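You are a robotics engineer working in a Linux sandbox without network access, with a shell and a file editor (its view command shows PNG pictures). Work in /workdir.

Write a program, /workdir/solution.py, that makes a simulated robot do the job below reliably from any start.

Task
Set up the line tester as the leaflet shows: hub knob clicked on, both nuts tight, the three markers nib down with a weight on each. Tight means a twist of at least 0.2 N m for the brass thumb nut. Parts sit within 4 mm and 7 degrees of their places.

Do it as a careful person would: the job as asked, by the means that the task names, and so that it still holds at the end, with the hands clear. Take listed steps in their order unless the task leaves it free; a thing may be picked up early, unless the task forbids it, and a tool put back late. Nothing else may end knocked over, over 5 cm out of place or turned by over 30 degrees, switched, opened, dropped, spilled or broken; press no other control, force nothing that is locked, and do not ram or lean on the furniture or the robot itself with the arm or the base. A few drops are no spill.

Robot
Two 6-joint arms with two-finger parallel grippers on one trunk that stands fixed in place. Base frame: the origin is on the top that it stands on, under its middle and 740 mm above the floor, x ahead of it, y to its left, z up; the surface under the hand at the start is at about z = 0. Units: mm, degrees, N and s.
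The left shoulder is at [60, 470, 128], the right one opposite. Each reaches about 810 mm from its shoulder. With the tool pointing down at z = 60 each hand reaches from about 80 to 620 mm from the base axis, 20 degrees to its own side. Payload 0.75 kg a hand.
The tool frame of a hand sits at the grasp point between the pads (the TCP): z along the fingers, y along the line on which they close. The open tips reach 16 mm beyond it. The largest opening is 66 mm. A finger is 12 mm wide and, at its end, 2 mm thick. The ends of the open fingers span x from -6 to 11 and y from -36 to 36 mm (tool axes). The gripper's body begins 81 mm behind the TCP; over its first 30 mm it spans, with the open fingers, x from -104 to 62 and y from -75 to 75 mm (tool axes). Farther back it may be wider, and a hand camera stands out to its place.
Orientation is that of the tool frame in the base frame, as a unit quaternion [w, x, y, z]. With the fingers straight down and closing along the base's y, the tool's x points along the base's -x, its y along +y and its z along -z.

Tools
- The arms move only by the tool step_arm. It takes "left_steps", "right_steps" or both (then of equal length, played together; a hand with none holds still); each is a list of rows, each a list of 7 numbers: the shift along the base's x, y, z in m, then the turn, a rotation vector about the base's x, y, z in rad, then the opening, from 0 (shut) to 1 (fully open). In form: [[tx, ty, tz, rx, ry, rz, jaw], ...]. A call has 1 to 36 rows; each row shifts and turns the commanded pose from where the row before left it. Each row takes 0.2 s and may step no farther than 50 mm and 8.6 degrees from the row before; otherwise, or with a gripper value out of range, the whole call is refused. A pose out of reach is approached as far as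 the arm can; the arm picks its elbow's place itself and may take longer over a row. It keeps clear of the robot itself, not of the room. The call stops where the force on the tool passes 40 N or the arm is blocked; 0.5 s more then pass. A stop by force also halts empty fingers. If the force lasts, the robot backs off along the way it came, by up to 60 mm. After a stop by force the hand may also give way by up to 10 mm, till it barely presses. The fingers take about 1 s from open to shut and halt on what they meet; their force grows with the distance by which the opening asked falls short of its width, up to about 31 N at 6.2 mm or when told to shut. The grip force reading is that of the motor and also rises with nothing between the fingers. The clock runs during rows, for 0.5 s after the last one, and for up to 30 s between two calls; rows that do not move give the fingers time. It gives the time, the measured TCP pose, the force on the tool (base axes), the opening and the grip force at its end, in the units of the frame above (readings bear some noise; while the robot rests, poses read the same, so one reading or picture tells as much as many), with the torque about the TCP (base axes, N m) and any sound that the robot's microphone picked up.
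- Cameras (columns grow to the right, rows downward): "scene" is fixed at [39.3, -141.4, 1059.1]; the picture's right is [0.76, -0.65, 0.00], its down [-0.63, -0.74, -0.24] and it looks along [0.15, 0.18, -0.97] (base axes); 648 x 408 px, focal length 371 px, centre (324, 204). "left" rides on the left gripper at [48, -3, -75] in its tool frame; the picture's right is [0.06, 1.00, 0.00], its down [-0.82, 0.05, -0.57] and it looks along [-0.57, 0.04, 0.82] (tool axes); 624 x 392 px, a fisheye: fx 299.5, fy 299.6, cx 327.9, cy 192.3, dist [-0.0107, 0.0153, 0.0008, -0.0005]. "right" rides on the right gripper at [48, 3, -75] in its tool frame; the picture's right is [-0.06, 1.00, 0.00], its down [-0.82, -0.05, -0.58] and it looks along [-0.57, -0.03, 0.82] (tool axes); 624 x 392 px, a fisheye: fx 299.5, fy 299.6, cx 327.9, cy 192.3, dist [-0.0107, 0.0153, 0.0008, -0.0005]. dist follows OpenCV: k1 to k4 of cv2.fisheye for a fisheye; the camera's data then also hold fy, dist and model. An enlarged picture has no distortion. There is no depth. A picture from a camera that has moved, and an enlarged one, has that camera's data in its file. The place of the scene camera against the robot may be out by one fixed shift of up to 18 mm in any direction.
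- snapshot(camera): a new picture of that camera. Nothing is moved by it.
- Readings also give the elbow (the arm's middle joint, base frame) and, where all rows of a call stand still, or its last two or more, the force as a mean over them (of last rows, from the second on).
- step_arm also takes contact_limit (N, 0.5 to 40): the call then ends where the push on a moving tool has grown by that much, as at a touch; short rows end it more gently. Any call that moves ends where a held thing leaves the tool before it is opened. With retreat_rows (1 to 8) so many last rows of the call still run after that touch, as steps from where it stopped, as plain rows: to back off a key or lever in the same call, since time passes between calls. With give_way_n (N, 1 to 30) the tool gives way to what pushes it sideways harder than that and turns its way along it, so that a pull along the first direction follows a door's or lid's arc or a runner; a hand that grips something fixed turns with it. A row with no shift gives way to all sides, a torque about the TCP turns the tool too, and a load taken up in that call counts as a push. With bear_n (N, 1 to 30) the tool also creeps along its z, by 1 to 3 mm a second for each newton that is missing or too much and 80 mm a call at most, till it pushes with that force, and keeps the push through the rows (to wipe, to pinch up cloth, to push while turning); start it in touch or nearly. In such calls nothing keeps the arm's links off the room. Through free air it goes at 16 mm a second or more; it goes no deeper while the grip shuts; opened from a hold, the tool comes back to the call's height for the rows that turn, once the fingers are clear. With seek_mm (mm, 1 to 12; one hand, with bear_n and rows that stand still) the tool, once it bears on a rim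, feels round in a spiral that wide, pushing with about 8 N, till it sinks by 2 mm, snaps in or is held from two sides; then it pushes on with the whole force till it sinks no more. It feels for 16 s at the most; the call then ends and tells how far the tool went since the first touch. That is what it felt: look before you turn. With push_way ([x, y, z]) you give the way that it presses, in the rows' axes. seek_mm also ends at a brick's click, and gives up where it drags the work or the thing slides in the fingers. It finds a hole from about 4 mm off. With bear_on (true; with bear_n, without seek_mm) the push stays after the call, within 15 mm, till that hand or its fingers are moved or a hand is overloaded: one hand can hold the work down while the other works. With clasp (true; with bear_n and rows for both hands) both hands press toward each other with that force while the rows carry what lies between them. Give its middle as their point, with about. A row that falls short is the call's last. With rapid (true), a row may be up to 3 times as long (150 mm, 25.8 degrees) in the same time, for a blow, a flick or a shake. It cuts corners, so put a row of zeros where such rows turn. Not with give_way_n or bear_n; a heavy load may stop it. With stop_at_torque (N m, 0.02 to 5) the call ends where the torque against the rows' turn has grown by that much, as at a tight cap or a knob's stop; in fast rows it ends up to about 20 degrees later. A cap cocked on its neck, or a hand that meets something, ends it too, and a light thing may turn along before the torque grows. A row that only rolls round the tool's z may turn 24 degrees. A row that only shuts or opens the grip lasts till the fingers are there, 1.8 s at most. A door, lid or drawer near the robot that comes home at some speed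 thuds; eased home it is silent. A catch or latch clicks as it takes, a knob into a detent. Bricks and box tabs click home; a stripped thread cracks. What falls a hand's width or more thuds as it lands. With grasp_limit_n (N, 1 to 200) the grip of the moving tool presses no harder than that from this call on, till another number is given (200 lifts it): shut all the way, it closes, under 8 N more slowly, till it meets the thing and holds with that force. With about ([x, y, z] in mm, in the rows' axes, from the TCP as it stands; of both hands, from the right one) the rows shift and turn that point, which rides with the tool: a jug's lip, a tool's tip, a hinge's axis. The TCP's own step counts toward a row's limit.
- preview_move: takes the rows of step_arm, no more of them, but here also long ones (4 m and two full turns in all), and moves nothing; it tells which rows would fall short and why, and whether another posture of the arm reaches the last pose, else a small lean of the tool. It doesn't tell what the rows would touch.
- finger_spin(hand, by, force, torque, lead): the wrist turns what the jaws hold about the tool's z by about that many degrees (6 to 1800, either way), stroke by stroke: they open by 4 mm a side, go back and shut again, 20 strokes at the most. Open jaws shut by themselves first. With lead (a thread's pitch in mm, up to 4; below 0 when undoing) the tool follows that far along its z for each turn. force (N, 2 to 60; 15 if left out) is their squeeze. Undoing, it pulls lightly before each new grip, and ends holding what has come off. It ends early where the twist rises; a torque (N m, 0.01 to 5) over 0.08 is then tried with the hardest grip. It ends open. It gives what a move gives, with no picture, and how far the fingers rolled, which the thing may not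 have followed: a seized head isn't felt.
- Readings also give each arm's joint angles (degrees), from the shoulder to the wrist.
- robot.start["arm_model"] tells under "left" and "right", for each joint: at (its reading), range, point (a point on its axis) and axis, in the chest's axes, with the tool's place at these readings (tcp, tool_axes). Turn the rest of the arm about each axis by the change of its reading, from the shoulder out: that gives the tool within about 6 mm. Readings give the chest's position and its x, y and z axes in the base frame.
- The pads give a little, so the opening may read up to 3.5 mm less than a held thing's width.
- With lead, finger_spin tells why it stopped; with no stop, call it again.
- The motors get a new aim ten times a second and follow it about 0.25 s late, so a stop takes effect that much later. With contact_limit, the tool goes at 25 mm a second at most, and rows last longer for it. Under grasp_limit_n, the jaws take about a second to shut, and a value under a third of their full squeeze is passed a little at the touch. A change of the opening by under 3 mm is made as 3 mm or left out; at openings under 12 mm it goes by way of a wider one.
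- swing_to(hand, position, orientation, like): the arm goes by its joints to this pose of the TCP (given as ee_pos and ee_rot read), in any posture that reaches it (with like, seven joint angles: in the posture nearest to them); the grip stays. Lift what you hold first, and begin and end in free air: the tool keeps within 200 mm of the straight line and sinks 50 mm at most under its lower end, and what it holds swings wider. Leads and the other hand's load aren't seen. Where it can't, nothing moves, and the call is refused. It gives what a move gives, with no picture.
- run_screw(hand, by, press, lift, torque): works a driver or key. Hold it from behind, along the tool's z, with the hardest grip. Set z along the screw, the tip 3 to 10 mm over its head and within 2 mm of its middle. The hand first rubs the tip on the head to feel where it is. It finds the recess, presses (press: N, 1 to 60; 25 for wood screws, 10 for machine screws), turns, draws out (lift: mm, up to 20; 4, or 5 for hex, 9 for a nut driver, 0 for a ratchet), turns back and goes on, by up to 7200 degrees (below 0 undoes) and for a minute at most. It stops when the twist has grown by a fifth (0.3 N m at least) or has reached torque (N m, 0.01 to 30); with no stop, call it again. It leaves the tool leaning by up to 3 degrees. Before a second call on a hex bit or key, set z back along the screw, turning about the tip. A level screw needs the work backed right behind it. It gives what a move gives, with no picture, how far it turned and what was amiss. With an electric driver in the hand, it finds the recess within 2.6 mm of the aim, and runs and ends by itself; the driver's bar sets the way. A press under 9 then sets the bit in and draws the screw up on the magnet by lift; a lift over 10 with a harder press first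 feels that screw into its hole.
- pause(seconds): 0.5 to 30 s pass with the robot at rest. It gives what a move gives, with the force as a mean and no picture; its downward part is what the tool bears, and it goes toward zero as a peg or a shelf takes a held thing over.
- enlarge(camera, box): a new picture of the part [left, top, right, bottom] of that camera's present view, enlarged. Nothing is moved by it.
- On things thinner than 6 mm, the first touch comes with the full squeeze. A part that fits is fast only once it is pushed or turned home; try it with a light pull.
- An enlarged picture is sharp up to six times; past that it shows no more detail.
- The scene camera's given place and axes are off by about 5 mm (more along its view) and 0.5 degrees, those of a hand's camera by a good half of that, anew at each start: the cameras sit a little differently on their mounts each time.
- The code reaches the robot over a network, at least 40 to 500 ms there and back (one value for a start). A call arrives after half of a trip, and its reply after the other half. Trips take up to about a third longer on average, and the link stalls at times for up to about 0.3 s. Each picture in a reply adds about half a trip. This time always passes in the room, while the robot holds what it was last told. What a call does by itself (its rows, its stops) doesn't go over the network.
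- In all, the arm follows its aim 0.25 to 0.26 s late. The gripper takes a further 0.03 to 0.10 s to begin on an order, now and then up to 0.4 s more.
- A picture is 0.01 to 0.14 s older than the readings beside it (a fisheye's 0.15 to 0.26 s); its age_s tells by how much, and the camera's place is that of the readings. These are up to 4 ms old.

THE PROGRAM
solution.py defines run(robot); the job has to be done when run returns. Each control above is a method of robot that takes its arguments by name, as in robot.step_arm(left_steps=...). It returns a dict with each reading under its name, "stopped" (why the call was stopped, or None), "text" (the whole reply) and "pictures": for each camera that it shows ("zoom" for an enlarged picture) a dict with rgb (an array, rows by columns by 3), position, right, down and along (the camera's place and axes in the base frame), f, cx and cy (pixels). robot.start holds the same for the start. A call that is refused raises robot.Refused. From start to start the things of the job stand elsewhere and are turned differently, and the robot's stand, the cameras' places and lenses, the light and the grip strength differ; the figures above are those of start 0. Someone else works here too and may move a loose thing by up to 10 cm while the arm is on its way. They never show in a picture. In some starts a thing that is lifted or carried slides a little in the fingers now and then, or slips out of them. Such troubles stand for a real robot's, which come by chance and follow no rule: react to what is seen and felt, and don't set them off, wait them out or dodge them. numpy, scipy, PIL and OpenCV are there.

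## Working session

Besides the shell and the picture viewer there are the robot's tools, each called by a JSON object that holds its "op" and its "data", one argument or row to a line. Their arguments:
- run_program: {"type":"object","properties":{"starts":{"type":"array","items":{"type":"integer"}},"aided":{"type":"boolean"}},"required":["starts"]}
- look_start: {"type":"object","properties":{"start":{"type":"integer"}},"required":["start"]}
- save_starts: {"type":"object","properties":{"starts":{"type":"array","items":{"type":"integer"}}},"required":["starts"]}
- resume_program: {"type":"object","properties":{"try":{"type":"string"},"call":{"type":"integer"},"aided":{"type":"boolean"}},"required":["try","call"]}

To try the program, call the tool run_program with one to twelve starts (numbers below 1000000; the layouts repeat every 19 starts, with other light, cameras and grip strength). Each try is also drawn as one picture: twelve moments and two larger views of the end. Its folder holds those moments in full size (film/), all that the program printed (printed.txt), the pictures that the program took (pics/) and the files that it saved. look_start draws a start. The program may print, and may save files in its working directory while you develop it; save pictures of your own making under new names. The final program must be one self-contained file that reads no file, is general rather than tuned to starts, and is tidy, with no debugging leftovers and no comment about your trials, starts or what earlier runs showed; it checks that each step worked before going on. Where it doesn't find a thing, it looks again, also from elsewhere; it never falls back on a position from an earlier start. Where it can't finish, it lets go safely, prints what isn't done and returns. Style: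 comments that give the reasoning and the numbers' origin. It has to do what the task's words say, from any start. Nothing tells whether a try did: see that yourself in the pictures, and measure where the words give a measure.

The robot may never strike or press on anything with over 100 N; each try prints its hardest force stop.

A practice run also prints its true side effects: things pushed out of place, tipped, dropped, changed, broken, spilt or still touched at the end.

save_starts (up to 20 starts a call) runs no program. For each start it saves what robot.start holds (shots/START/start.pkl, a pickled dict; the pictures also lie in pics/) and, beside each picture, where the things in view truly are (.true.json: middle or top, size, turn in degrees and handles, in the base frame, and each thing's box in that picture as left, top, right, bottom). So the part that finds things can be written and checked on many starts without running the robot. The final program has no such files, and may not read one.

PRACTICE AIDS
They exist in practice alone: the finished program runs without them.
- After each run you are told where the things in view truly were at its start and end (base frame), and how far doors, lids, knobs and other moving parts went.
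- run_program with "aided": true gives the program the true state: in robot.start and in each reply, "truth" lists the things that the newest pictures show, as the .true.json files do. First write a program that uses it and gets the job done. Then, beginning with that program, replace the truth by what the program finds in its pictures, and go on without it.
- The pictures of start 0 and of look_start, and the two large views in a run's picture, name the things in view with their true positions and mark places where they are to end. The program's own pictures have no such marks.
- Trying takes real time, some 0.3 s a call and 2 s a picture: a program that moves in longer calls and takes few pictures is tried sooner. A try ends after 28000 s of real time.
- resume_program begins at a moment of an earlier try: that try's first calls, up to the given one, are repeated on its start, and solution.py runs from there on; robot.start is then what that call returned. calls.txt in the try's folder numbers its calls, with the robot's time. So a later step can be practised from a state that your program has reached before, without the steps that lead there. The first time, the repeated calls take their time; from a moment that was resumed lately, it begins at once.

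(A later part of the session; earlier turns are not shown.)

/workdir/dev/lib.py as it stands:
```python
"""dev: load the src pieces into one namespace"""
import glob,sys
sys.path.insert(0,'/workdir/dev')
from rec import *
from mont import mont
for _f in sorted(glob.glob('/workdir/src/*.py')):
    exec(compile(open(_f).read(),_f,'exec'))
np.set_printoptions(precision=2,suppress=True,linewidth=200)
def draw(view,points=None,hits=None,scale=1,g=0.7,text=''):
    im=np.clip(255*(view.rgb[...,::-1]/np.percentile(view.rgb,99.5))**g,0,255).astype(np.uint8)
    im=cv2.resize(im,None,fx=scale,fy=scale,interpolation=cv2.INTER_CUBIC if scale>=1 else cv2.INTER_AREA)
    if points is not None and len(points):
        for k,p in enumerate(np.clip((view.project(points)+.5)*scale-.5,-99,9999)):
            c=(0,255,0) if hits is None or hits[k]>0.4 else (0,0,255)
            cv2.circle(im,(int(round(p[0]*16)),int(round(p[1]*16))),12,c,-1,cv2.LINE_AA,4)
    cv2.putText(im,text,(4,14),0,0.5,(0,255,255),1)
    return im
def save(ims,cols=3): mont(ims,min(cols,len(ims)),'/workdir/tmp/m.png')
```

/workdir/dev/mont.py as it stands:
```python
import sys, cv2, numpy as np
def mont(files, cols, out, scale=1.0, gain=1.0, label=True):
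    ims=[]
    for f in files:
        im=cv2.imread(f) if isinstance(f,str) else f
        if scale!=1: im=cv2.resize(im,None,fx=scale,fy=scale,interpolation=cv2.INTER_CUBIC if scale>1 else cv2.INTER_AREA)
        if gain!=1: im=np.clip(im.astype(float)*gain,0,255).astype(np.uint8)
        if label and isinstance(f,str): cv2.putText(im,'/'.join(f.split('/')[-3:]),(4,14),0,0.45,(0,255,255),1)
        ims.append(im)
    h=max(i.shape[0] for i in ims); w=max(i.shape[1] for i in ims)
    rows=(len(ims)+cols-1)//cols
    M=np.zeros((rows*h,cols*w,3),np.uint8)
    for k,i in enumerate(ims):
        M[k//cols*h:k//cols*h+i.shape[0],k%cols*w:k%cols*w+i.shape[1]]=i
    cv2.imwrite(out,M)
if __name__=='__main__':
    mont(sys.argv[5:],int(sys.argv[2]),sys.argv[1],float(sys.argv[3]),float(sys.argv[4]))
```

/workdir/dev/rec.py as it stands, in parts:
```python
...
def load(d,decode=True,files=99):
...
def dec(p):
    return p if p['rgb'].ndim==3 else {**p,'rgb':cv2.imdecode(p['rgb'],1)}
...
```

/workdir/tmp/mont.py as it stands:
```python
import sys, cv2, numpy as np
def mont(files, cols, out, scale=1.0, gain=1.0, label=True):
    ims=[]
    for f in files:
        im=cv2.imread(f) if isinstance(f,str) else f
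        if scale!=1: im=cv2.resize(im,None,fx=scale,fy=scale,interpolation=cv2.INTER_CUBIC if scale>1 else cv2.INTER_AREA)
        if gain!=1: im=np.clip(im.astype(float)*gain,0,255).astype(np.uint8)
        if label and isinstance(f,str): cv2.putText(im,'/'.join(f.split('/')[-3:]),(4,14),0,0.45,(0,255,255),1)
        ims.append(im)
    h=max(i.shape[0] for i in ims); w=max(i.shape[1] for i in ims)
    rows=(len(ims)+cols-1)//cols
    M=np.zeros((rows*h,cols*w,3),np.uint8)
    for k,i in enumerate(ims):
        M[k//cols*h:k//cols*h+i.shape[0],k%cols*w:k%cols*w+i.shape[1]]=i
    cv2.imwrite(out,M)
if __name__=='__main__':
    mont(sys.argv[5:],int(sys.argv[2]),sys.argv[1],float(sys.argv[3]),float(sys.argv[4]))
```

```bash
cd /workdir && cat src/50_bench.py
```

```text
# ---------------------------------------------------------------------------
# The bench: what stands where, and the ways of the hands over it.
# ---------------------------------------------------------------------------

ODD_POSTURES = 1.2  # mm by which close-ups disagree, since they are taken with the wrist far round


class Trunk(Body):
    """A fixed part of the robot. By preview_move, a hand is kept 0 to 14 mm off it, as it happens to be turned."""

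    def distance(self, points):
        beyond = super().distance(points) - 14
        return np.maximum(beyond, beyond / 4)  # so that a plan in need may try those 14 mm


class Bench:
    def __init__(self, robot):
        self.robot = robot
        self.hands = [Hand(robot, side) for side in ('right', 'left')]
        self.frame = None  # the tester's pose at the start
        self.scene = self.correction = None  # the fixed camera's view, and how far it is from its given place
        self.landmarks, self.holders, self.parts = [], [], []
        self.feared = []  # where missing parts may be; the hands keep clear of these too
        self.dots = collections.Counter()  # how often each hole's dot was seen in each colour
        self.chance = np.random.default_rng(0)  # so that a second search looks from other places
        # The top itself, the mast over the base frame's origin, and the arms' feet.
        self.furniture = [Body([Box((-300, -900, -200), (900, 900, 0))]), Trunk([Drum(50, 0, 30), Drum(20, 30, 700)])]
        self.furniture += [Trunk([Drum(110, 0, 72), Drum(64, 72, 160)], pose(hand.kinematics.shoulder * [1, 1, 0]))
                           for hand in self.hands]

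    @property
    def plate(self):
        return self.landmarks[1]

    def things(self, but=None):
        return [body for body in self.landmarks + self.holders + self.parts if body is not but]

    def other(self, hand):
        return self.hands[hand is self.hands[0]]

    def gaps(self, points, room, obstacles):
        """The least distance from the points to each obstacle that is within 30 mm or so."""
        gaps = [30.0]
        for body in obstacles:
            near = np.linalg.norm(points - body.centre, axis=1) < body.size + room + 30
            if near.any():
                gaps.append((body.distance(points[near]) - room[near]).min())
        return np.array(gaps)

    def clearance(self, hand, q):
        points, room = hand.skin(q, hand.width if hand.part else max(hand.jaw, hand.width))
        if hand.part:
            load = apply(hand.calibration.true_pose(q) @ hand.hold, surface(hand.part.kind))
            points, room = np.vstack([points, load]), np.r_[room, np.zeros(len(load))]
        other = self.other(hand)
        obstacles = self.things(hand.part) + self.feared + self.furniture + [other.body(), *other.links()]
        return self.gaps(points, room, obstacles).min()

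    def raised(self, hand, q, level):
        """The posture with the tool lifted to that level, and drawn in as far as reach demands."""
        T = hand.calibration.true_pose(q)
        if T[2, 3] < level:
            inward = unit((hand.kinematics.shoulder - T[:3, 3]) * [1, 1, 0])
            for pull in range(0, 200, 15):
                lifted = hand.calibration.joints_for(pose(pull * inward + (level - T[2, 3]) * Z) @ T, q, 1)
                if hand.kinematics.room(lifted) > 2:
                    return lifted
            return q - np.array([0, (level - T[2, 3]) / 400, 0, 0, 0, 0])
        return q

    def detours(self, hand, goal):
        """Lists of postures to go through: ever higher ones, then with the arm folded up, as past the mast."""
        folded = [np.r_[q[0], (hand.REST if q[4] > 0 else hand.LEVEL)[1:]] for q in (hand.wanted, goal)]
        ways = [(level, []) for level in (0, 110, 150, 190, 230, 270, 320, 370)]
        ways += itertools.product((0, 200, 300), (folded[:1], folded[1:], folded))
        for level, via in ways:
            yield [self.raised(hand, hand.wanted, level), *via, self.raised(hand, goal, level)]

    def route(self, hand, goal):
        """The lowest way to a posture that keeps 20 mm from everything (less near its ends), and its shortfall.

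        A shortfall of 1 leaves 4 mm in the open, and uses up the palm's own 7 mm of room near the ends.
        Where all detours are tight, the best of them is bent at random till it is not.
        """
        ends = [(hand.calibration.true_pose(q)[:3, 3], self.clearance(hand, q)) for q in (hand.wanted, goal)]
        detours, least, best_via, best_way = self.detours(hand, goal), np.inf, [], None
        for k in range(120):
            via = next(detours, None) or [
                bent if hand.kinematics.room(bent := q + self.chance.normal(0, 6 * DEG, 6)) > 2 else q for q in best_via]
            stops = [hand.wanted, *via, goal]
            way = [q for a, b in zip(stops, stops[1:]) for q in hand.swing(a, b)] or [goal]
            short = 0
            for q in way:
                here = hand.calibration.true_pose(q)[:3, 3]
                wanted = min(20, *(gap - 2 + 0.1 * length(here - end) for end, gap in ends))
                short = max(short, (wanted - self.clearance(hand, q)) / (8 + 0.4 * max(wanted, 0)))
                if short >= least:
                    break
            else:
                least, best_via, best_way = short, via, way
            if least <= 0.002 * k:
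                break
        return best_way, least

    def travel(self, hand, goal):
        hand.get_in_step()
        if goal[4] * hand.wanted[4] < 0:  # rows cannot be trusted through a straight wrist
            this, that = (hand.REST, hand.LEVEL) if goal[4] < 0 else (hand.LEVEL, hand.REST)
            self.travel(hand, this)
            if not hand.swing_to(that):
                raise Trouble(f'the {hand.side} wrist does not bend over')
        way, short = self.route(hand, goal)
        if short > 1:
            raise NoWay(f'no free way for the {hand.side} arm')
        hand.trim = hand.trim / 2
        hand.follow(way, 3)

    def rest(self, hand):
        if length(hand.wanted - hand.REST) > 0.05:
            self.travel(hand, hand.REST)

    def register(self, view, doubt):
        """Moves a view to where the board and the base plate fit it. Returns the fit."""
        given, fits = view.T, []
        points, tangents = visible_edges(view, self.landmarks, self.holders + self.parts)
        if len(points) < 25:
            return None
        about, moves = doubt
        miss = np.sqrt(sum(np.mean(np.sum((view.project(apply(twist(move, about), points))
                                           - view.project(points)) ** 2, axis=1)) for move in moves))
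        starts = search_turn(view, points, tangents, min(10, 3 * miss / view.f / DEG)) if miss > 6 else []
        screens = view.screens
        for start in [np.eye(4), *starts]:
            motion = start
            for blur in (np.clip(2 * miss, 2.5, 7), 2):
                view.T, view.screens = inv(motion) @ given, [body.at(inv(motion) @ body.T) for body in screens]
                sight = (view, *visible_edges(view, self.landmarks, self.holders + self.parts, margin=1))
                fit = Fit([sight], 3 * moves, about, blur)
                motion = motion @ fit.motion
            surprise = length(np.linalg.solve(moves.T, difference(motion @ pose(about), pose(about)))) ** 2
            fits.append((fit, motion, surprise))
        # A shadow can pass for the board's edge, so a large correction needs many edges behind it.
        fit, motion, surprise = max(fits, key=lambda entry: entry[0].hits.sum() - entry[2] / 2)
        if fit.share < 0.4 or fit.hits.sum() < 20 + surprise:
            fit, motion = None, np.eye(4)
        view.T, view.screens = inv(motion) @ given, [body.at(inv(motion) @ body.T) for body in screens]
        return fit

    def locate(self, hand):
        """Learns from the tester in a wide picture where the hand truly is. Returns whether it could."""
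        view = hand.picture(AHEAD, 0.95)
        view.screens.append(self.other(hand).body())
        fit = self.register(view, (hand.T[:3, 3], hand.calibration.doubt(hand.q)))
        if fit:
            hand.calibration.learn(hand.q, view.T @ inv(hand.mount), (1 + 300 / fit.hits.sum()) * fit.spread)
        return fit is not None

    def find_tester(self, view):
        """Tries the board and the plate in every place within reach, facing the robot within 40 degrees."""
        edges = [line_ for body in (BOARD, PLATE) for line_ in body.shapes[0].edges(None, body.size / 16)]
        points, tangents = map(np.vstack, zip(*edges))
        maps = edge_maps(view, max(3, 11 * view.f / length(view.eye - 350 * X)))
        places = np.stack(np.meshgrid(np.arange(180, 560, 7), np.arange(-300, 300, 7), [0]), -1).reshape(-1, 1, 3)
        found = []
        for yaw in np.arange(-40, 40.1, 1.25) * DEG:
            score = edge_scores(view, maps, *view.normals(places + points @ rz(yaw).T, tangents @ rz(yaw).T)).mean(1)
            found.append((score.max(), pose(places[score.argmax(), 0], rz(yaw))))
        fits = []
        for _, frame in sorted(found, key=lambda entry: -entry[0])[:5]:
            sight = (view, *visible_edges(view, [BOARD.at(frame), PLATE.at(frame)], spacing=4))
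            fit = Fit([sight], freedom(np.eye(3) * 15, np.diag([0.7, 0.7, 2]) * DEG), frame[:3, 3], 3)
            moved = fit.motion @ frame
            fits.append((fit.share, pose(moved[:3, 3] * [1, 1, 0], rz(np.arctan2(moved[1, 0], moved[0, 0])))))
        share, frame = max(fits, key=lambda entry: entry[0])
        if share > 0.45:
            self.frame, self.landmarks = frame, [BOARD.at(frame), PLATE.at(frame)]
            self.holders = [body.at(frame) for body in HOLDERS + KEEP_OFF]
        return share > 0.45

    def overview(self):
        view = View(self.robot.snapshot(camera='scene')['pictures']['scene'])
        view.screens = self.arms()
        return view

    def look_for_tester(self):
        """With the arms at rest, then swung out of the picture, then swung in so that their cameras help."""
        for outward in (0, 50, -50):
            for hand, side in zip(self.hands, (-1, 1)):
                self.travel(hand, hand.REST + [side * outward * DEG, 0, 0, 0, 0, 0])
            views = [self.overview()] + [hand.picture(AHEAD, 0.95) for hand in self.hands if outward < 0]
            if any(map(self.find_tester, views)):
                return
        raise Trouble('the tester is not to be seen')

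    def vantage(self, hand, point, distance, slopes, swerve=0):
        """A posture from which the camera sees a point clear of the fingers, at the first slope that allows it."""
        toward = point - hand.kinematics.shoulder
        heading = rz(np.arctan2(toward[1], toward[0]) + swerve * DEG)
        for slope in slopes:
            eye = point - distance * (heading @ ry((90 + slope) * DEG))[:, 2]
            axes = heading @ ry((103 + slope) * DEG)
            q = hand.calibration.joints_for(pose(eye - axes @ hand.mount[:3, 3], axes), rounds=1)
            if eye[0] > 30 and hand.kinematics.room(q) > 5 and self.clearance(hand, q) > 20:
                return q
        return None

    def tour(self, hand, side, distance):
        """Seven postures that between them show one half of the bench best; the first is over the plate."""
        points = apply(self.frame, list(itertools.product(range(-280, 260, 25), range(0, side * 480, side * 25), [25])))
        spots = [(apply(self.frame, (-130, side * 110, 0)), 0)]
        spots += itertools.product(self.chance.choice(points, 30, replace=False), (-80, 0, 80))
        options = []
        for spot, swerve in spots:
            q = self.vantage(hand, spot, distance, (80, 68, 56), swerve)
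            if q is not None:
                camera = hand.calibration.true_pose(q) @ hand.mount
                local = apply(inv(camera), points)
                seen = np.all(np.abs(local[:, :2] - AHEAD[:2] * local[:, 2:]) < (0.95, 0.29) * local[:, 2:], axis=1)
                for body in self.holders:
                    seen[seen] = ~body.hides(points[seen], camera[:3, 3], 8)
                options.append((q, seen))
        # Parts mostly lie on the board or next to it. Each further view of a place is worth a third.
        worth, stops = np.where(self.landmarks[0].distance(points) < 50, 1, 0.4), []
        for k in range(min(7, len(options))):
            q, seen = max(options, key=lambda option: worth @ option[1]) if k else options[0]
            worth = np.where(seen, worth / 3, worth)
            stops.append(q)
        for k in range(1, len(stops)):
            stops[k:] = sorted(stops[k:], key=lambda q: length((q - stops[k - 1]) * [2, 2, 2, 1, 1, 1]))
        return stops

    def arms(self):
        return [body for hand in self.hands for body in (hand.body(), *hand.links())]

    def from_above(self, point, radius):
        """The fixed camera's picture of so many mm round a point, or None if that is out of its view."""
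        half = radius * self.scene.f / apply(inv(self.scene.T), point)[2] * self.scene.size / self.scene.size[1]
        box = np.clip(self.scene.project(point) + [-half, half], 0, self.scene.size)
        if np.any(box[1] - box[0] < 30):
            return None
        view = View(self.robot.enlarge(camera='scene', box=box.astype(int).ravel().tolist())['pictures']['zoom'])
        view.T, view.screens = self.correction @ view.T, self.arms()
        return view

    def scene_views(self):
        self.scene = self.overview()
        given = self.scene.T
        self.register(self.scene, (self.frame[:3, 3], any_way(8, 0.4)))
        self.correction = self.scene.T @ inv(given)
        views = [view for y in (-330, -110, 110, 330) if (view := self.from_above(apply(self.frame, (-20, y, 0)), 210))]
        fit = Fit([(view, *visible_edges(view, self.landmarks, self.holders + self.parts)) for view in views],
                  any_way(4, 0.3), self.frame[:3, 3], 2.5)
        self.correction = inv(fit.motion) @ self.correction
        for view in views:
            view.T = inv(fit.motion) @ view.T
        return views

    def follow_plate(self):
        """The base plate stands loose and slides at about 5 N, with all that is on it."""
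        view, plate = self.from_above(self.plate.centre, 180), self.plate
        sight = (view, *visible_edges(view, [plate], self.things(plate), 4, margin=4))
        fits = [Fit([sight], freedom([5 * X, 5 * Y], [3 * DEG * Z]), plate.centre, blur) for blur in (2, 6, 14)]
        fit = max(fits, key=lambda fit: fit.share)
        if fit.share > 0.5 and fit.count > 60 and np.abs(apply(fit.motion @ plate.T - plate.T, plate.corners)).max() > 0.8:
            for body in [plate, *(part for part in self.parts if part.mounted)]:
                body.T = fit.motion @ body.T
        return fit

    def hand_views(self, hand, postures):
        """From each posture, three pictures side by side."""
        views, hand.jaw = [], OPEN
        for q in postures:
            try:
                self.travel(hand, q)
            except NoWay:
                continue
            if hand.mount is hand.given_mount:
                hand.find_own_fingers()
            self.locate(hand)
            views += [(hand.picture(AHEAD + x * X, 0.37), hand.q) for x in (-0.66, 0, 0.66)]
        for view, q in views:  # by now the arm is better known than it was at the first pictures
            T = hand.calibration.true_pose(q, hand.calibration.lasting_state())
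            view.T, view.screens = T @ hand.mount, [hand.body().at(T)]
        return [view for view, _ in views]

    def heights(self, points, bodies):
        """The top of the highest of these level bodies under each point."""
        top = np.zeros(len(points))
        for body in bodies:
            for shape in body.solids:
                z = shape.hulls[0][:, 2].max()
                over = shape.distance(apply(inv(body.T), points) * [1, 1, 0] + (z - 0.1) * Z) < 0
                top[over] = np.maximum(top[over], body.T[2, 3] + z)
        return top

    def rise(self, part):
        """How far a part is lifted straight up, to come clear of a block or a post that holds it."""
        points = apply(part.T, surface(part.kind))
        fixed = [body for body in self.things(part) if body not in self.parts or body.mounted]
        return max(35, self.heights(points, fixed).max() - points[:, 2].min() + 20)

    def is_borne(self, part):
        """Whether a part could rest so, give or take half the board's thickness: on something, and propped up if it leans."""
        points = apply(part.T, surface(part.kind))
        solid = [self.furniture[0], self.landmarks[0], self.holders[-1]] + self.holders[:part.kind not in MARKERS.values()]
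        if min(body.distance(points).min() for body in solid) < -4.4:
            return False
        gap = np.min([body.distance(points) for body in [self.furniture[0], *self.things(part)]], axis=0)
        return gap.min() < 4.5 and (np.ptp(points[gap < gap.min() + 3.5, 2]) > 5.5 or not 0.12 < abs(part.T[2, 2]) < 0.99)

    def fit_resting(self, part, views, slack):
        fit = fit_part(part, views, self.things(part), leeway(part, 4), max(2.5, 5 * slack), slack)
        if 0.98 < abs(part.T[2, 2]) < 0.9999 and part.size < 40:  # small parts lean by 20 degrees or not at all
            upright = align(part.T[:3, 2], np.sign(part.T[2, 2]) * Z)
            part.T = twist(np.r_[0, 0, 0, rotvec(upright)], part.centre) @ part.T
            fit = fit_part(part, views, self.things(part), leeway(part, 2), 5 * slack, slack)
        self.ground(part)
        return fit

    def ground(self, part, within=4.5):
        """What a small part rests on tells its height better than pictures from above do."""
        gap = apply(part.T, part.corners)[:, 2].min() - self.heights(part.centre[None], self.landmarks)[0]
        if -7 < gap < within and part.size < 40 and not 0.12 < abs(part.T[2, 2]) < 0.99:
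            part.T = shift(z=-gap) @ part.T

    def find_parts(self, views, kinds, seldom=False, suspect=None):
        """What may be a missing part of these kinds, anywhere in the views or round a suspect; the likeliest first."""
        kinds = [kind for kind in kinds if self.missing(kind)]
        if not kinds:
            return []
        middle, half = (apply(inv(self.frame), suspect.centre), (36, 36)) if suspect else ((-20, 0), (280, 480))
        grid = np.stack(np.meshgrid(*(np.arange(m - h, m + h, CELL) for m, h in zip(middle, half)), indexing='ij'), -1)
        cells = apply(self.frame, np.insert(grid, 2, 0, axis=2).reshape(-1, 3))
        level = [part for part in self.parts if part.kind in FLAT]
        tops = cells + (self.heights(cells, self.landmarks + self.holders + level)[:, None] + 14) * Z
        shown = [view.shows(tops, self.things() + self.furniture[1:], border=12) for view in views]
        for view in views:
            view.explain(self.things())
        # Pictures from the same place tell the same, so a cell counts in the one it is most central in.
        off = [np.where(mask, np.abs(view.project(tops) / view.size - 0.5).max(1), 9) for view, mask in zip(views, shown)]
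        for (a, view), (b, other) in itertools.permutations(enumerate(views), 2):
            if length(view.eye - other.eye) < 20:
                shown[a] &= off[a] <= off[b]
        free = np.all([body.distance(tops) > 12 for body in self.holders[len(HOLDERS):]]
                      + [body.distance(tops) > 0 for body in self.furniture[1:]], axis=0)
        shown = [(mask & free).reshape(grid.shape[:2]) for mask in shown]
        cells[:, 2] = self.heights(cells, self.landmarks + level)
        facing = np.arctan2(self.frame[1, 0], self.frame[0, 0])
        stances = [kind.at(resting(kind, tilt * DEG, facing + 2 * np.pi * k / count, lift * Z)) for kind in kinds
                   for tilt, lift, count in [*kind.stances, *(kind.seldom if seldom else ())] for k in range(count)]
        guesses = list(likely_parts(views, stances, cells.reshape(*grid.shape[:2], 3), shown, 3 if suspect else 9))
        found = []
        for guess, seen_in in guesses + [(suspect, views)] * bool(suspect):
            for part in look_alikes(guess):
                fit = self.fit_resting(part, seen_in, ODD_POSTURES if suspect else 0.4)
                part.evidence = fit.evidence / len(seen_in) ** 0.5
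                if part.evidence > -8 and self.is_borne(part):
                    found.append(part)
        return sorted(found, key=lambda part: -part.evidence)

    def admit(self, part):
        """Adds a part to the known ones, if one of its kind is missing and its place is free."""
        points = apply(part.T, surface(part.kind))
        if self.missing(part.kind) and all(other.distance(points).min() > -3 for other in self.parts):
            self.parts.append(part)
        return part in self.parts

    def missing(self, kind):
        return kind.count - sum(part.kind is kind for part in self.parts)

    def survey(self):
        """Finds all loose parts anew, with all three cameras."""
        views = []
        for hand, side in zip(self.hands, (-1, 1)):
            self.rest(self.other(hand))
            views += self.hand_views(hand, self.tour(hand, side, 335))
        self.rest(self.hands[1])
        views += self.scene_views()
        for view, y in itertools.product(views, HOLES):
            dot = apply(self.plate.T, circle(2, PLATE_TOP + 0.5, 8, (DOT_X, y))[0])
            if view.shows(dot, self.things(), 1).all():
                self.dots[y, view.colour(dot)] += 1
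        self.identify(views)

    def identify(self, views):
        """Large parts first: what is found no longer distracts from the rest, hence the repeats."""
        former, inspected = [part for part in self.parts if not part.mounted], []
        self.parts = [part for part in self.parts if part.mounted]
        self.feared = former + [kind.at(self.frame @ pose(hole)) for hole in BLOCK_HOLES for kind in MARKERS.values()]

        def weigh(suspects):
            def is_new(part):
                return all(length(part.centre - spot) > 14 for spot in inspected)
            while admitted := [part for part in suspects if is_new(part) and self.admit(part)]:
                suspects = [part for part in suspects if part not in admitted and len(inspected) < 14]
                # Chance likenesses reach an evidence of about 10; which end is which shows only from near.
                for part in admitted:
                    if part.evidence < 14 or abs(part.T[2, 2]) < 0.99:
                        inspected.append(part.centre)
                        self.inspect(part)

        for kinds, seldom, least in ((FLAT, False, 2), (FLAT, True, 2), (SMALL, False, 6), (SMALL, False, 4)):
            weigh([part for part in self.find_parts(views, kinds, seldom) if part.evidence > least])
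        for part in former:
            part.evidence = 0
        weigh(self.feared)
        weigh(self.find_parts(views, SMALL, True))
        self.feared = [part for part in self.feared if self.missing(part.kind) and part not in self.parts]

    def close_views(self, part):
        """Pictures of a part from three sides, as far apart as the nearer arm can manage."""
        hand = min(self.hands, key=lambda hand: length(hand.kinematics.shoulder - part.centre))
        self.rest(self.other(hand))
        views, ways, hand.jaw = [], [], OPEN
        postures = [self.vantage(hand, part.centre, 190 + part.size, slopes, swerve)
                    for slopes in ((52, 64), (78, 90)) for swerve in range(-105, 106, 35)]
        eyes = [(q, (hand.calibration.true_pose(q) @ hand.mount)[:3, 3]) for q in postures if q is not None]
        eyes = [(q, unit(eye - part.centre)) for q, eye in eyes if not any(
            body.hides(part.centre[None] + 12 * unit(eye - part.centre), eye, 3)[0] for body in self.things(part)[1:])]
        for _ in range(min(3, len(eyes))):
            q, way = max(eyes, key=lambda eye: min([angle(eye[1], way) for way in ways] or [abs(eye[1] @ part.T[:3, 2])]))
            ways.append(way)
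            with contextlib.suppress(NoWay):
                self.travel(hand, q)
                self.locate(hand)
                views.append(hand.look(part.centre, 60 + part.size))
        return views

    def confirm(self, part, guesses, references=()):
        """Whether a close look shows the part within a few mm of one of these poses. Corrects its pose.

        Parts next to it may be given as references; it is then measured against these, to about 0.5 mm.
        """
        views, fits = self.close_views(part), []
        for view in views:
            sight = (view, *visible_edges(view, references, [body for body in self.things() if body not in references]))
            view.T = inv(Fit([sight], any_way(1.5, 0.2), part.centre, 5).motion) @ view.T
            view.explain(self.things(part))
        for guess in map(part.at, guesses):
            fit = fit_part(guess, views, self.things(part), any_way(2, 2), 7, 0.4 if references else ODD_POSTURES)
            fits.append((fit, guess.T))
        fit, part.T = max(fits, key=lambda entry: entry[0].evidence)
        part.evidence = fit.evidence / 3 ** 0.5
        return part.evidence > 10

    def inspect(self, part):
        """Looks closely at a doubtful part, and puts in its place what is truly there, if anything."""
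        views = self.close_views(part)
        self.parts.remove(part)
        found = self.find_parts(views, FLAT if part.kind in FLAT else SMALL, True, part) if views else []
        found += [part] * bool(not views or part.evidence > 20)  # twice the best chance likeness
        any(self.admit(other) for other in found if other.evidence > 10)
```

```bash
cd /workdir && for r in runs/0{19,20,23,27}_*; do echo == $r; grep " plate " $r/trace.txt | awk '{$2="";$3=""; printf "%s;", $0}' | sed 's/  */ /g' | tr ';' '\n' | grep -B1 MOVED | grep -v '^--' | tr '\n' ';'; echo; done
```

```text
== runs/019_start20
150 0.86/262 [0.1 -0.3 -0.2];163 0.75/152 [-0.3 -1.1 0.0] MOVED;176 0.85/196 [0.1 -0.3 -0.3] MOVED;193 0.84/124 [-0.2 -0.7 -0.1] MOVED;206 0.91/198 [0.1 -0.1 -0.2] MOVED;308 0.94/148 [0.2 -0.0 -0.3];376 0.96/121 [-0.5 -0.5 -0.5] MOVED;408 0.87/146 [-1.1 -1.3 -0.4] MOVED;482 0.81/139 [-3.4 1.7 0.8] MOVED;597 0.90/137 [-3.6 2.0 1.0];614 0.89/106 [-3.7 0.8 0.9] MOVED;625 0.85/115 [-3.4 2.0 0.9] MOVED;647 0.91/121 [-3.1 1.8 0.7];736 0.89/121 [-4.2 0.3 0.8] MOVED;755 0.79/140 [-3.7 1.7 0.9] MOVED;765 0.78/160 [-3.8 0.9 0.9] MOVED;780 0.88/97 [-3.9 0.0 0.9] MOVED;791 0.91/180 [-3.4 1.2 0.8] MOVED;
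== runs/019_start25
306 0.87/243 [0.1 -0.2 -0.1];383 0.88/216 [-1.3 -1.3 -0.7] MOVED;397 0.94/243 [-1.4 -1.3 -0.7];468 0.94/233 [-4.7 1.2 0.8] MOVED;
== runs/019_start28
361 0.94/130 [-0.0 -0.2 0.1];439 0.98/103 [-0.7 -0.8 -0.2] MOVED;571 0.95/120 [-0.9 -0.4 -0.0];584 0.96/124 [-1.2 -0.4 0.0] MOVED;730 0.96/72 [-1.2 -0.5 0.0];741 0.93/120 [-1.0 -1.4 -0.3] MOVED;
== runs/019_start35
143 0.85/203 [0.2 -0.3 -0.3];160 0.97/79 [0.0 -0.7 -0.1] MOVED;174 0.82/200 [0.1 -0.3 -0.2];187 0.93/132 [-0.2 -1.4 -0.2] MOVED;200 0.89/178 [0.1 -0.3 -0.3] MOVED;218 0.95/145 [-0.2 -1.4 -0.2] MOVED;231 0.92/178 [0.1 -0.2 -0.2] MOVED;260 0.93/132 [-0.1 -1.6 -0.2] MOVED;270 0.90/179 [0.3 -0.4 -0.2] MOVED;423 0.93/153 [0.1 -0.5 -0.1];556 0.91/336 [0.1 -1.4 -0.1] MOVED;570 0.92/166 [0.1 -0.6 -0.1] MOVED;580 0.87/250 [0.0 -1.5 -0.1] MOVED;592 0.95/112 [-0.1 -1.8 -0.2];621 0.92/140 [0.1 -0.6 -0.1] MOVED;693 0.96/111 [-0.2 -0.6 -0.2];726 0.92/164 [-0.4 -1.6 -0.2] MOVED;811 0.92/260 [-0.6 -1.2 -0.1];825 0.93/138 [-0.6 -0.9 -0.1] MOVED;836 0.93/134 [-0.7 -0.3 -0.1];853 0.96/111 [-0.7 -0.1 -0.0] MOVED;878 0.96/62 [-0.7 -0.2 0.1];889 0.94/67 [-0.7 -1.0 -0.2] MOVED;905 0.96/124 [-0.9 -1.3 -0.1];915 0.94/135 [-0.7 -0.2 -0.0] MOVED;932 0.95/162 [-0.8 -1.2 -0.1] MOVED;942 0.90/102 [-0.6 -0.3 -0.1] MOVED;958 0.95/106 [-0.8 -1.3 -0.1] MOVED;1014 0.91/274 [-0.7 -1.0 -0.1];1028 0.93/112 [-0.6 -0.3 -0.1] MOVED;1029 0.93/111 [-0.6 -0.2 -0.1];1073 0.96/118 [-0.9 -1.4 -0.1] MOVED;
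== runs/020_start21
471 0.95/286 [0.0 0.1 -0.1];540 0.96/260 [-0.4 -0.2 -0.3] MOVED;657 0.92/75 [-0.5 0.0 -0.2];731 0.93/150 [-0.9 0.2 -0.1] MOVED;
== runs/020_start23
292 0.93/151 [0.1 -0.2 0.0];360 0.96/124 [-1.0 -0.8 -0.4] MOVED;374 0.94/149 [-1.0 -0.6 -0.5];442 0.91/125 [-1.6 -0.3 -0.1] MOVED;
== runs/020_start26

== runs/020_start30
288 0.85/273 [0.1 -0.3 -0.2];303 0.91/114 [-0.1 -0.6 -0.2] MOVED;353 0.87/267 [-0.2 -0.2 -0.0];381 0.83/232 [-0.1 0.1 0.0] MOVED;
== runs/020_start32
292 0.97/278 [0.1 0.4 -0.0];362 0.97/233 [-1.1 -0.4 -0.6] MOVED;376 0.96/263 [-1.1 -0.3 -0.6];457 0.98/223 [-1.6 0.2 -0.4] MOVED;
== runs/020_start33

== runs/020_start36
310 0.93/292 [0.1 -0.2 -0.0];414 0.94/225 [-0.9 -0.9 -0.5] MOVED;427 0.95/288 [-0.8 -1.0 -0.5];497 0.94/273 [-1.9 -0.1 -0.0] MOVED;
== runs/020_start37

== runs/023_start26
454 0.95/143 [0.1 -0.1 0.0];536 0.99/114 [-1.4 -1.1 -0.6] MOVED;549 0.95/203 [-1.2 -1.2 -0.8];625 0.96/123 [-3.0 0.2 0.0] MOVED;
== runs/023_start30
282 0.85/297 [0.1 -0.4 -0.2];299 0.92/114 [-0.1 -0.6 -0.2] MOVED;344 0.87/267 [-0.1 -0.2 -0.0];371 0.82/224 [-0.0 -0.0 0.0] MOVED;461 0.87/208 [-0.1 0.1 -0.0];532 0.88/182 [-2.1 -1.6 -1.0] MOVED;563 0.88/58 [-2.0 -1.5 -1.1];633 0.87/143 [-2.7 -0.8 -0.8] MOVED;838 0.87/203 [-2.9 -0.9 -0.7];853 0.93/85 [-3.5 -1.7 -0.9] MOVED;864 0.86/201 [-3.0 -1.3 -0.8];882 0.89/168 [-2.8 -1.0 -0.8] MOVED;
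== runs/023_start33
424 0.96/295 [-0.1 -0.1 -0.1];504 0.97/191 [-2.4 1.8 1.0] MOVED;
== runs/023_start37
328 0.89/304 [0.0 -0.3 -0.0];423 0.92/276 [-0.4 -0.8 -0.3] MOVED;435 0.96/165 [-0.4 -0.7 -0.2];509 0.84/173 [-1.5 0.1 0.3] MOVED;
== runs/027_start22

== runs/027_start27
155 0.95/137 [0.1 -0.6 -0.1];169 0.80/87 [1.4 3.2 0.7] MOVED;233 0.93/141 [0.1 -0.7 -0.1] MOVED;345 0.73/88 [1.3 -0.8 -0.0] MOVED;360 0.88/98 [0.6 -1.1 0.0] MOVED;374 0.93/118 [-0.0 -1.0 -0.3] MOVED;392 0.88/101 [0.6 -1.1 0.1] MOVED;407 0.93/117 [-0.1 -1.1 -0.3] MOVED;437 0.88/101 [0.7 -1.3 0.1] MOVED;450 0.93/119 [0.2 -1.2 -0.3] MOVED;475 0.92/117 [0.1 -1.2 -0.3];496 0.93/69 [-1.0 -2.3 0.1] MOVED;507 0.90/92 [-0.9 -2.0 0.0];521 0.87/73 [-0.1 -2.4 0.5] MOVED;532 0.87/71 [-1.1 -2.2 -0.0] MOVED;618 0.88/70 [-3.7 -4.5 -1.3] MOVED;648 0.92/66 [-4.5 -4.1 -1.7] MOVED;742 0.89/61 [-5.5 -3.3 -1.7] MOVED;753 0.86/65 [-3.9 -4.5 -1.0] MOVED;850 0.99/42 [-4.5 -4.2 -1.1];866 0.90/62 [-5.5 -3.3 -1.8] MOVED;877 0.85/42 [-4.6 -4.4 -1.6];892 0.85/70 [-3.1 -4.3 -0.5] MOVED;944 0.89/72 [-3.2 -4.3 -0.5];954 0.85/92 [-2.5 -2.4 -0.6] MOVED;969 0.93/84 [-4.2 -4.2 -1.1] MOVED;998 0.00/0 [-4.2 -4.2 -1.1];1012 0.84/83 [-5.8 -3.3 -1.8] MOVED;1013 0.81/83 [-2.7 -3.8 -0.6] MOVED;
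== runs/027_start31
325 0.90/234 [-0.0 0.2 -0.0];400 0.92/210 [-2.0 -1.1 -0.9] MOVED;434 0.91/177 [-2.0 -1.1 -0.9];522 0.88/198 [-3.2 -0.1 -0.4] MOVED;
== runs/027_start34
137 0.76/74 [-0.1 -1.4 -0.0] MOVED;155 0.99/39 [-0.6 -1.5 -0.2];169 0.80/113 [0.5 -0.5 -0.2] MOVED;183 0.91/138 [-0.0 -1.3 -0.1] MOVED;197 0.76/73 [0.5 -1.8 0.3] MOVED;214 0.90/139 [-0.1 -1.2 -0.1] MOVED;310 0.96/39 [-1.5 -1.3 -0.6];321 0.92/138 [-0.7 -1.5 -0.2] MOVED;334 0.93/110 [-0.1 -1.5 -0.0] MOVED;436 0.93/39 [-1.4 -2.2 -0.5];467 0.94/127 [-1.2 -2.1 -0.5] MOVED;551 0.97/64 [-1.3 -1.9 0.0] MOVED;560 0.88/144 [-1.4 -1.8 -0.2];574 0.92/92 [-1.7 -1.8 -0.4] MOVED;585 0.79/60 [-1.0 -1.8 -0.1] MOVED;633 0.93/39 [-2.1 -1.5 -0.5];644 0.99/63 [-1.7 -1.9 -0.3] MOVED;659 0.90/81 [-1.2 -1.8 -0.0] MOVED;707 0.93/82 [-1.2 -1.7 -0.0];717 0.91/101 [-1.6 -1.4 -0.2] MOVED;731 0.89/105 [-1.0 -1.8 -0.0] MOVED;755 0.89/102 [-1.1 -1.8 -0.1];768 0.75/97 [-0.5 -0.9 -0.1] MOVED;
```

```bash
cd /workdir && cat src/20_vision.py; cat dev/rec.py dev/offline.py
```

```text
# ---------------------------------------------------------------------------
# Seeing: the known shapes are laid over the edges in a picture.
# ---------------------------------------------------------------------------

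class View:
    """An enlarged (undistorted) picture and the pose of the camera that took it."""

    def __init__(self, picture):
        self.rgb = np.ascontiguousarray(picture['rgb'])
        # The square root evens out the contrast of dark and bright things.
        roots = np.float32(np.sqrt(np.arange(256) / max(np.percentile(self.rgb[::3, ::3], 70), 10)) * 100)
        self.tone = cv2.GaussianBlur(roots[self.rgb], (0, 0), 0.6)
        axes = np.c_[picture['right'], picture['down'], picture['along']]
        self.T = pose(picture['position'], rot(rotvec(axes)))
        self.f = picture['f']
        self.centre = np.array([picture['cx'], picture['cy']]) - 0.5
        self.size = np.array(self.rgb.shape[1::-1])
        self.grain = max(0.12, float(np.median(np.abs(self.tone[:, 2:] - self.tone[:, :-2]))) / 2)
        self.screens = []  # parts of the robot that are in this picture
        self.explained = np.zeros(self.rgb.shape[:2], np.uint8)  # pixels that a search leaves aside

    @property
    def eye(self):
        return self.T[:3, 3]

    def project(self, points):
        local = (points - self.eye) @ self.T[:3, :3]
        return self.f * local[..., :2] / np.maximum(local[..., 2:], 1e-3) + self.centre

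    def ray(self, pixels):
        flat = (np.asarray(pixels, float) - self.centre) / self.f
        return unit(np.concatenate([flat, np.ones_like(flat[..., :1])], -1) @ self.T[:3, :3].T)

    def inside(self, pixels, border=3):
        return np.all((pixels > border) & (pixels < self.size - 1 - border), axis=-1)

    def shows(self, points, others=(), margin=0.0, border=3):
        """Which points are in the picture, and not behind the robot or other things."""
        shown = self.inside(self.project(points), border)
        for body in [*self.screens, *others]:
            index = np.flatnonzero(shown)
            rays, middle = unit(points[index] - self.eye), body.centre - self.eye
            index = index[np.linalg.norm(np.cross(rays, middle), axis=1) < body.size + margin]
            if len(index):
                shown[index] = ~body.hides(points[index], self.eye, margin)
        return shown

    def explain(self, bodies):
        """Sets aside the outlines of known things, so that a search does not take them for a part's."""
        self.explained[:] = 0
        for body in [*self.screens, *bodies]:
            for hull in (solid.hulls[0] for solid in body.solids):
                for corners in (apply(body.T, hull), apply(body.T, hull[hull[:, 2] == hull[:, 2].max()])):
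                    depth = (corners - self.eye) @ self.T[:3, 2]
                    if depth.min() > 5:
                        outline = cv2.convexHull(self.project(corners).round().astype(np.int32))
                        cv2.polylines(self.explained, [outline], True, 1, int(min(2 * self.f / depth.mean(), 12)) + 1)

    def normals(self, points, tangents):
        pixels = self.project(points)
        along = unit(self.project(points + 0.1 * tangents) - pixels)
        return pixels, along[..., ::-1] * [1, -1]

    def colour(self, points):
        """The name of the colour at these points. The bench is near grey, which takes out the cast."""
        neutral = np.median(self.rgb[::4, ::4], axis=(0, 1))
        red, green, blue = np.median(sample(self.rgb, self.project(points)[None])[0], axis=0) / neutral + 0.05
        if red > 1.7 * green:
            return 'red'
        return 'yellow' if red > 1.5 * blue else 'blue' if blue > 1.5 * red else 'grey'

    def contrast(self, pixels, normals, reach):
        """Strength of the colour step across each edge, at each pixel up to reach from it."""
        across = np.arange(-reach - 1, reach + 2)[None, :, None] * normals[:, None]
        along = (normals[:, ::-1] * [1, -1])[:, None]
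        tone = sum(sample(self.tone, pixels[:, None] + across + k * along) for k in (-2, -1, 0, 1, 2)) / 5
        return np.sqrt(np.mean((tone[:, 2:] - tone[:, :-2]) ** 2, axis=2)) / 2

    def edges_near(self, pixels, normals, reach):
        """Offsets (pixels) of the steps across each edge, and how sure each is (0 to 1)."""
        step = self.contrast(pixels, normals, reach + 3)
        before, here, after = step[:, 2:-4], step[:, 3:-3], step[:, 4:-2]
        peak = (here > before) & (here >= after)
        offset = np.arange(-reach, reach + 1) + np.clip(
            0.5 * (after - before) / (2 * here - before - after + 1e-6), -0.5, 0.5)
        # A true edge is sharp; shadows and shading fall off over more than three pixels.
        sharp = np.maximum(here - 0.8 * np.minimum(step[:, :-6], step[:, 6:]) - self.grain, 0)
        peak &= sample(self.explained, pixels[:, None] + offset[..., None] * normals[:, None]) == 0
        return offset, peak * sharp ** 2 / (sharp ** 2 + (0.35 + self.grain) ** 2)


def sample(image, pixels):
    pixels = np.clip(pixels, -9, 9999).astype(np.float32)
    return cv2.remap(image, pixels[..., 0], pixels[..., 1], cv2.INTER_LINEAR, borderMode=cv2.BORDER_REPLICATE)


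def visible_edges(view, bodies, others=(), spacing=7, margin=0.0):
    points, tangents = [np.zeros((0, 3))], [np.zeros((0, 3))]
    for body in bodies:
        p, t = body.edges(view.eye, spacing / view.f)
        shown = view.shows(p, [b for b in (*bodies, *others) if b is not body], margin)
        points.append(p[shown])
        tangents.append(t[shown])
    points, tangents = np.vstack(points), np.vstack(tangents)
    new = view.explained[tuple(view.project(points).round().astype(int).T[::-1])] == 0
    return points[new], tangents[new]


class Fit:
    """The rigid motion that lays edges onto pictures.

    sights: (view, points, tangents) for each picture. freedom: one row (shift, turn about the
    point) for each way in which they may move, as long as the expected error. slack: the mm by
    which the pictures may disagree among themselves. Every step near an edge draws on it,
    weighted by a bell whose width shrinks from blur to one pixel.
    """

    def __init__(self, sights, freedom, about, blur=4.0, slack=0.0):
        self.sights = [sight for sight in sights if len(sight[1])]
        self.freedom, self.about, self.slack = np.array(freedom, float).reshape(-1, 6), about, slack
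        ways = len(self.freedom)
        boldness = np.concatenate([np.linalg.norm(tangents, axis=1) for _, _, tangents in sights] + [[]])
        self.amount, self.motion, self.hits = np.zeros(ways + 2 * len(self.sights)), np.eye(4), 0 * boldness
        information = prior = np.eye(len(self.amount))
        while self.sights:
            rates, offsets, sure = self.measure(int(2.5 * blur) + 2)
            change = np.zeros(len(self.amount))
            for _ in range(4):
                miss = offsets - (rates @ change)[:, None]
                pull = sure * np.exp(-0.5 * (miss / blur) ** 2)
                # Neighbouring points err alike, so each counts as good to 1.5 bell widths only.
                pull *= (boldness / (pull.sum(1) + 0.15) / (1.5 * blur) ** 2)[:, None]
                information = (rates.T * pull.sum(1)) @ rates + prior
                change += np.linalg.solve(information, rates.T @ (pull * miss).sum(1) - self.amount - change)
            self.amount += change
            self.motion = twist(self.amount[:ways] @ self.freedom, about)
            if blur <= 0.8:
                self.hits = boldness * (sure * np.exp(-0.5 * (miss / 1.1) ** 4)).max(1)
                break
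            blur = max(0.8, blur * 0.62)
        self.count = boldness.sum()
        self.share = self.hits.sum() / max(self.count, 1)
        self.evidence = self.hits.sum() - 0.45 * (boldness ** 1.5).sum()  # edges found, against edges missed
        self.spread = self.freedom.T @ np.linalg.inv(information)[:ways, :ways] @ self.freedom

    def measure(self, reach):
        """How fast each edge point moves across its edge with each amount, and the steps near it."""
        rates, offsets, sure = [], [], []
        for k, (view, points, tangents) in enumerate(self.sights):
            moved = apply(self.motion, points)
            pixels, normals = view.normals(moved, tangents @ self.motion[:3, :3].T)
            local = (moved - view.eye) @ view.T[:3, :3]
            depth = np.maximum(local[:, 2:], 5)
            lean = (normals * local[:, :2]).sum(1, keepdims=True) / depth
            gain = (np.c_[normals, -lean] * view.f / depth) @ view.T[:3, :3].T
            nudge = np.eye(len(self.amount))[len(self.freedom) + 2 * k:][:2] * self.slack * view.f / depth.mean()
            rates.append(normals @ nudge)
            rates[-1][:, :len(self.freedom)] = (
                np.c_[gain, np.cross(moved - apply(self.motion, self.about), gain)] @ self.freedom.T)
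            found = view.edges_near(pixels + nudge @ self.amount, normals, reach)
            offsets.append(found[0])
            sure.append(found[1] * view.inside(pixels)[:, None])
        return np.vstack(rates), np.vstack(offsets), np.vstack(sure)


def freedom(shifts=(), turns=()):
    return np.array([np.r_[s, 0, 0, 0] for s in shifts] + [np.r_[0, 0, 0, t] for t in turns], float)


def any_way(mm, degrees):
    return freedom(np.eye(3) * mm, np.eye(3) * degrees * DEG)


def edge_maps(view, width):
    """For eight directions, how near each pixel is to an edge across that direction."""
    dx, dy = (cv2.Sobel(view.tone, cv2.CV_32F, *order) / 8 for order in ((1, 0), (0, 1)))
    xx, xy, yy = (cv2.GaussianBlur(m.mean(2), (0, 0), 0.7) for m in (dx * dx, dx * dy, dy * dy))
    step = np.sqrt(np.hypot(xx - yy, 2 * xy))
    sharp = cv2.morphologyEx(step, cv2.MORPH_TOPHAT, np.ones((7, 7), np.uint8))
    sharp *= step > 0.6 * cv2.dilate(step, np.ones((3, 3), np.uint8))  # a strong edge is no wider than a weak one
    sure = sharp ** 2 / (sharp ** 2 + (0.25 + view.grain) ** 2)
    sure[view.explained > 0] = 0
    twice = np.arctan2(2 * xy, xx - yy)
    maps = []
    for k in range(8):
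        one = (sure * np.maximum(np.cos(twice - k * np.pi / 4), 0) ** 4).astype(np.float32)
        one = cv2.dilate(one, np.ones((2 * int(width / 2) + 1,) * 2, np.uint8))
        maps.append(cv2.GaussianBlur(one, (0, 0), max(0.4, width / 2)))
    return np.array(maps)


def direction(normals):
    return np.round(np.arctan2(normals[..., 1], normals[..., 0]) * 8 / np.pi).astype(int) % 8


def edge_scores(view, maps, pixels, normals):
    """How well edges at these pixels agree with the picture; 0 outside of it."""
    spot = np.round(np.clip(pixels, 0, view.size - 1)).astype(int)
    return maps[direction(normals), spot[..., 1], spot[..., 0]] * view.inside(pixels)


def search_turn(view, points, tangents, degrees, keep=4):
    """Turns of the scene about the camera, up to so many degrees, under which its edges fit best."""
    step = max(4.0 / view.f, degrees * DEG / 12)
    maps = edge_maps(view, step * view.f * 1.3)
    pick = np.linspace(0, len(points) - 1, min(len(points), 250)).astype(int)
    sight, normals = points[pick] - view.eye, view.normals(points[pick], tangents[pick])[1]
    fine, coarse = (np.arange(-int(degrees * DEG / s), int(degrees * DEG / s) + 1) * s for s in (step, 1.5 * step))
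    grid = np.stack(np.meshgrid(coarse, fine, fine, indexing='ij'), -1)[..., ::-1]
    grid = grid @ align(Z, unit(sight).mean(0)).T
    score = np.zeros(grid.shape[:3])
    for k, layer in enumerate(grid):
        turned = sight @ Rotation.from_rotvec(layer.reshape(-1, 3)).as_matrix().transpose(0, 2, 1)
        score[k] = edge_scores(view, maps, view.project(turned + view.eye), normals).mean(1).reshape(score.shape[1:])
    peaks = np.argwhere(score == ndimage.maximum_filter(score, 3))
    peaks = sorted(map(tuple, peaks), key=lambda index: -score[index])[:keep]
    return [twist(np.r_[0, 0, 0, grid[index]], view.eye) for index in peaks]
"""dev only: records every call and reply into log.pkl (stream of pickles)"""
import pickle, time, cv2, numpy as np
class Rec:
    def __init__(s, robot):
        s._r=robot; s.Refused=robot.Refused; s.start=robot.start; s._f=open('log.pkl','wb'); s.n=0; s._k=0
        s._put('start',{},robot.start,0)
    def _put(s,name,k,r,dt):
        if isinstance(r,dict):
            r=dict(r); r['pictures']={c:{**p,'rgb':cv2.imencode('.png',np.ascontiguousarray(p['rgb']),[cv2.IMWRITE_PNG_COMPRESSION,1])[1]} for c,p in r.get('pictures',{}).items()}
        if s._f.tell()>30e6: s._k+=1; s._f=open('log.pkl.%02d'%s._k,'wb')
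        pickle.dump((name,k,r,dt),s._f); s._f.flush()
    def note(s,tag,obj):
        pickle.dump(('note',tag,obj,0),s._f); s._f.flush()
    def __getattr__(s,name):
        fn=getattr(s._r,name)
        def f(**k):
            t=time.time()
            try: r=fn(**k)
            except s.Refused as e:
                s.n+=1; s._put(name,k,'REFUSED '+str(e),0); raise
            s.n+=1; s._put(name,k,r,time.time()-t); return r
        return f
def load(d,decode=True,files=99):
    out=[]
    import glob
    for fn in sorted(glob.glob(d+'/log.pkl*'))[:files]:
      with open(fn,'rb') as f:
        while True:
            try: e=pickle.load(f)
            except (EOFError,pickle.UnpicklingError): break
            if decode and e[0]!='note' and isinstance(e[2],dict):
                for p in e[2]['pictures'].values(): p['rgb']=cv2.imdecode(p['rgb'],1)
            out.append(e)
    return out
def dec(p):
    return p if p['rgb'].ndim==3 else {**p,'rgb':cv2.imdecode(p['rgb'],1)}
def last(k=1):
    import glob
    return sorted(glob.glob('/workdir/runs/*'))[-k]
def rundir(n):
    import glob
    return glob.glob('/workdir/runs/%03d_*'%int(n))[0]
"""setup(dir,k): bench + views of the k-th logged search"""
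import sys; sys.path.insert(0,'/workdir/dev')
from lib import *
import time,types,instr
def setup(d,k=0,L=None):
    L=L or load(d,False,99 if k else 2); calls=[e for e in L if e[0]!='note']
    st=dict(calls[0][2]); st['pictures']={c:dec(p) for c,p in st['pictures'].items()}
    B=Bench(types.SimpleNamespace(start=st)); instr.G['bench']=B
    frame,vs,near,parts=[e[2] for e in L if e[0]=='note' and e[1]=='survey'][k]
    B.frame=frame; B.landmarks=[BOARD.at(frame),PLATE.at(frame)]; B.holders=[b.at(frame) for b in HOLDERS+KEEP_OFF]
    for n,T,m in parts: B.parts.append(instr.NAMES[n].at(T)); B.parts[-1].mounted=m
    views=[]; truth={}
    for call,T,scr in vs:
        v=View(dec(calls[call][2]['pictures']['zoom'])); v.T=T; v.call=call; v.screens=[(LINK if abs(sz-LINK.size)<1e-6 else gripper(66)).at(t) for sz,t in scr]; views.append(v)
        for t in calls[call][2].get('truth') or []: truth[(t['name'],tuple(t['centre']))]=t
    B.near=near
    return B,views,truth
def crop(v,part,others=(),scale=2,r=90):
    p,t=visible_edges(v,[part],others,5,.7); h=Fit([(v,p,t)],any_way(.001,.0001),v.eye,.8).hits if len(p) else None
    im=draw(v,p,h,scale); c=(v.project(part.centre)*scale).astype(int); r=int(r*scale); im=np.pad(im,((r,r),(r,r),(0,0)))
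    return im[c[1]:c[1]+2*r,c[0]:c[0]+2*r]
```

```bash
cd /workdir && cat > /tmp/a.py <<'E'
from lib import *
from rec import load,dec
L=load('runs/027_start27',False); calls=[e for e in L if e[0]!='note']
ims=[]
for c in (155,169,345,521):
    e=calls[c]; print(c,e[0],e[1]); p=dec(e[2]['pictures']['zoom']); ims.append(p['rgb'])
    print([ (t['name'],t['centre'],t.get('turn')) for t in e[2].get('truth') or [] if 'base' in t['name'] or 'plate' in t['name'] or 'board' in t['name']], [t['name'] for t in e[2].get('truth') or []])
from PIL import Image
Image.fromarray(np.vstack([np.hstack(ims[:2]),np.hstack(ims[2:])])).save('tmp/m.png')
E
dev/py /tmp/a.py
```

```text
155 enlarge {'camera': 'scene', 'box': [198, 106, 485, 287]}
[] ['bearing ring', 'black turntable', 'round test card', 'spacer sleeve', 'spacer sleeve', 'yellow bridge', 'guide bush', 'black sample marker', 'steel weight', 'guide bush', 'blue sample marker', 'steel weight', 'guide bush', 'red sample marker', 'steel weight', 'red hub knob']
169 enlarge {'camera': 'scene', 'box': [198, 106, 485, 287]}
[] ['bearing ring', 'black turntable', 'round test card', 'spacer sleeve', 'spacer sleeve', 'yellow bridge', 'guide bush', 'black sample marker', 'steel weight', 'guide bush', 'blue sample marker', 'steel weight', 'guide bush', 'red sample marker', 'steel weight', 'red hub knob']
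345 enlarge {'camera': 'scene', 'box': [198, 106, 484, 286]}
[] ['bearing ring', 'black turntable', 'round test card', 'spacer sleeve', 'spacer sleeve', 'yellow bridge', 'guide bush', 'black sample marker', 'steel weight', 'guide bush', 'blue sample marker', 'steel weight', 'guide bush', 'red sample marker', 'steel weight', 'red hub knob']
521 enlarge {'camera': 'scene', 'box': [199, 106, 485, 286]}
[] ['bearing ring', 'black turntable', 'round test card', 'spacer sleeve', 'spacer sleeve', 'yellow bridge', 'guide bush', 'black sample marker', 'steel weight', 'guide bush', 'blue sample marker', 'steel weight', 'guide bush', 'red sample marker', 'steel weight', 'red hub knob']
```

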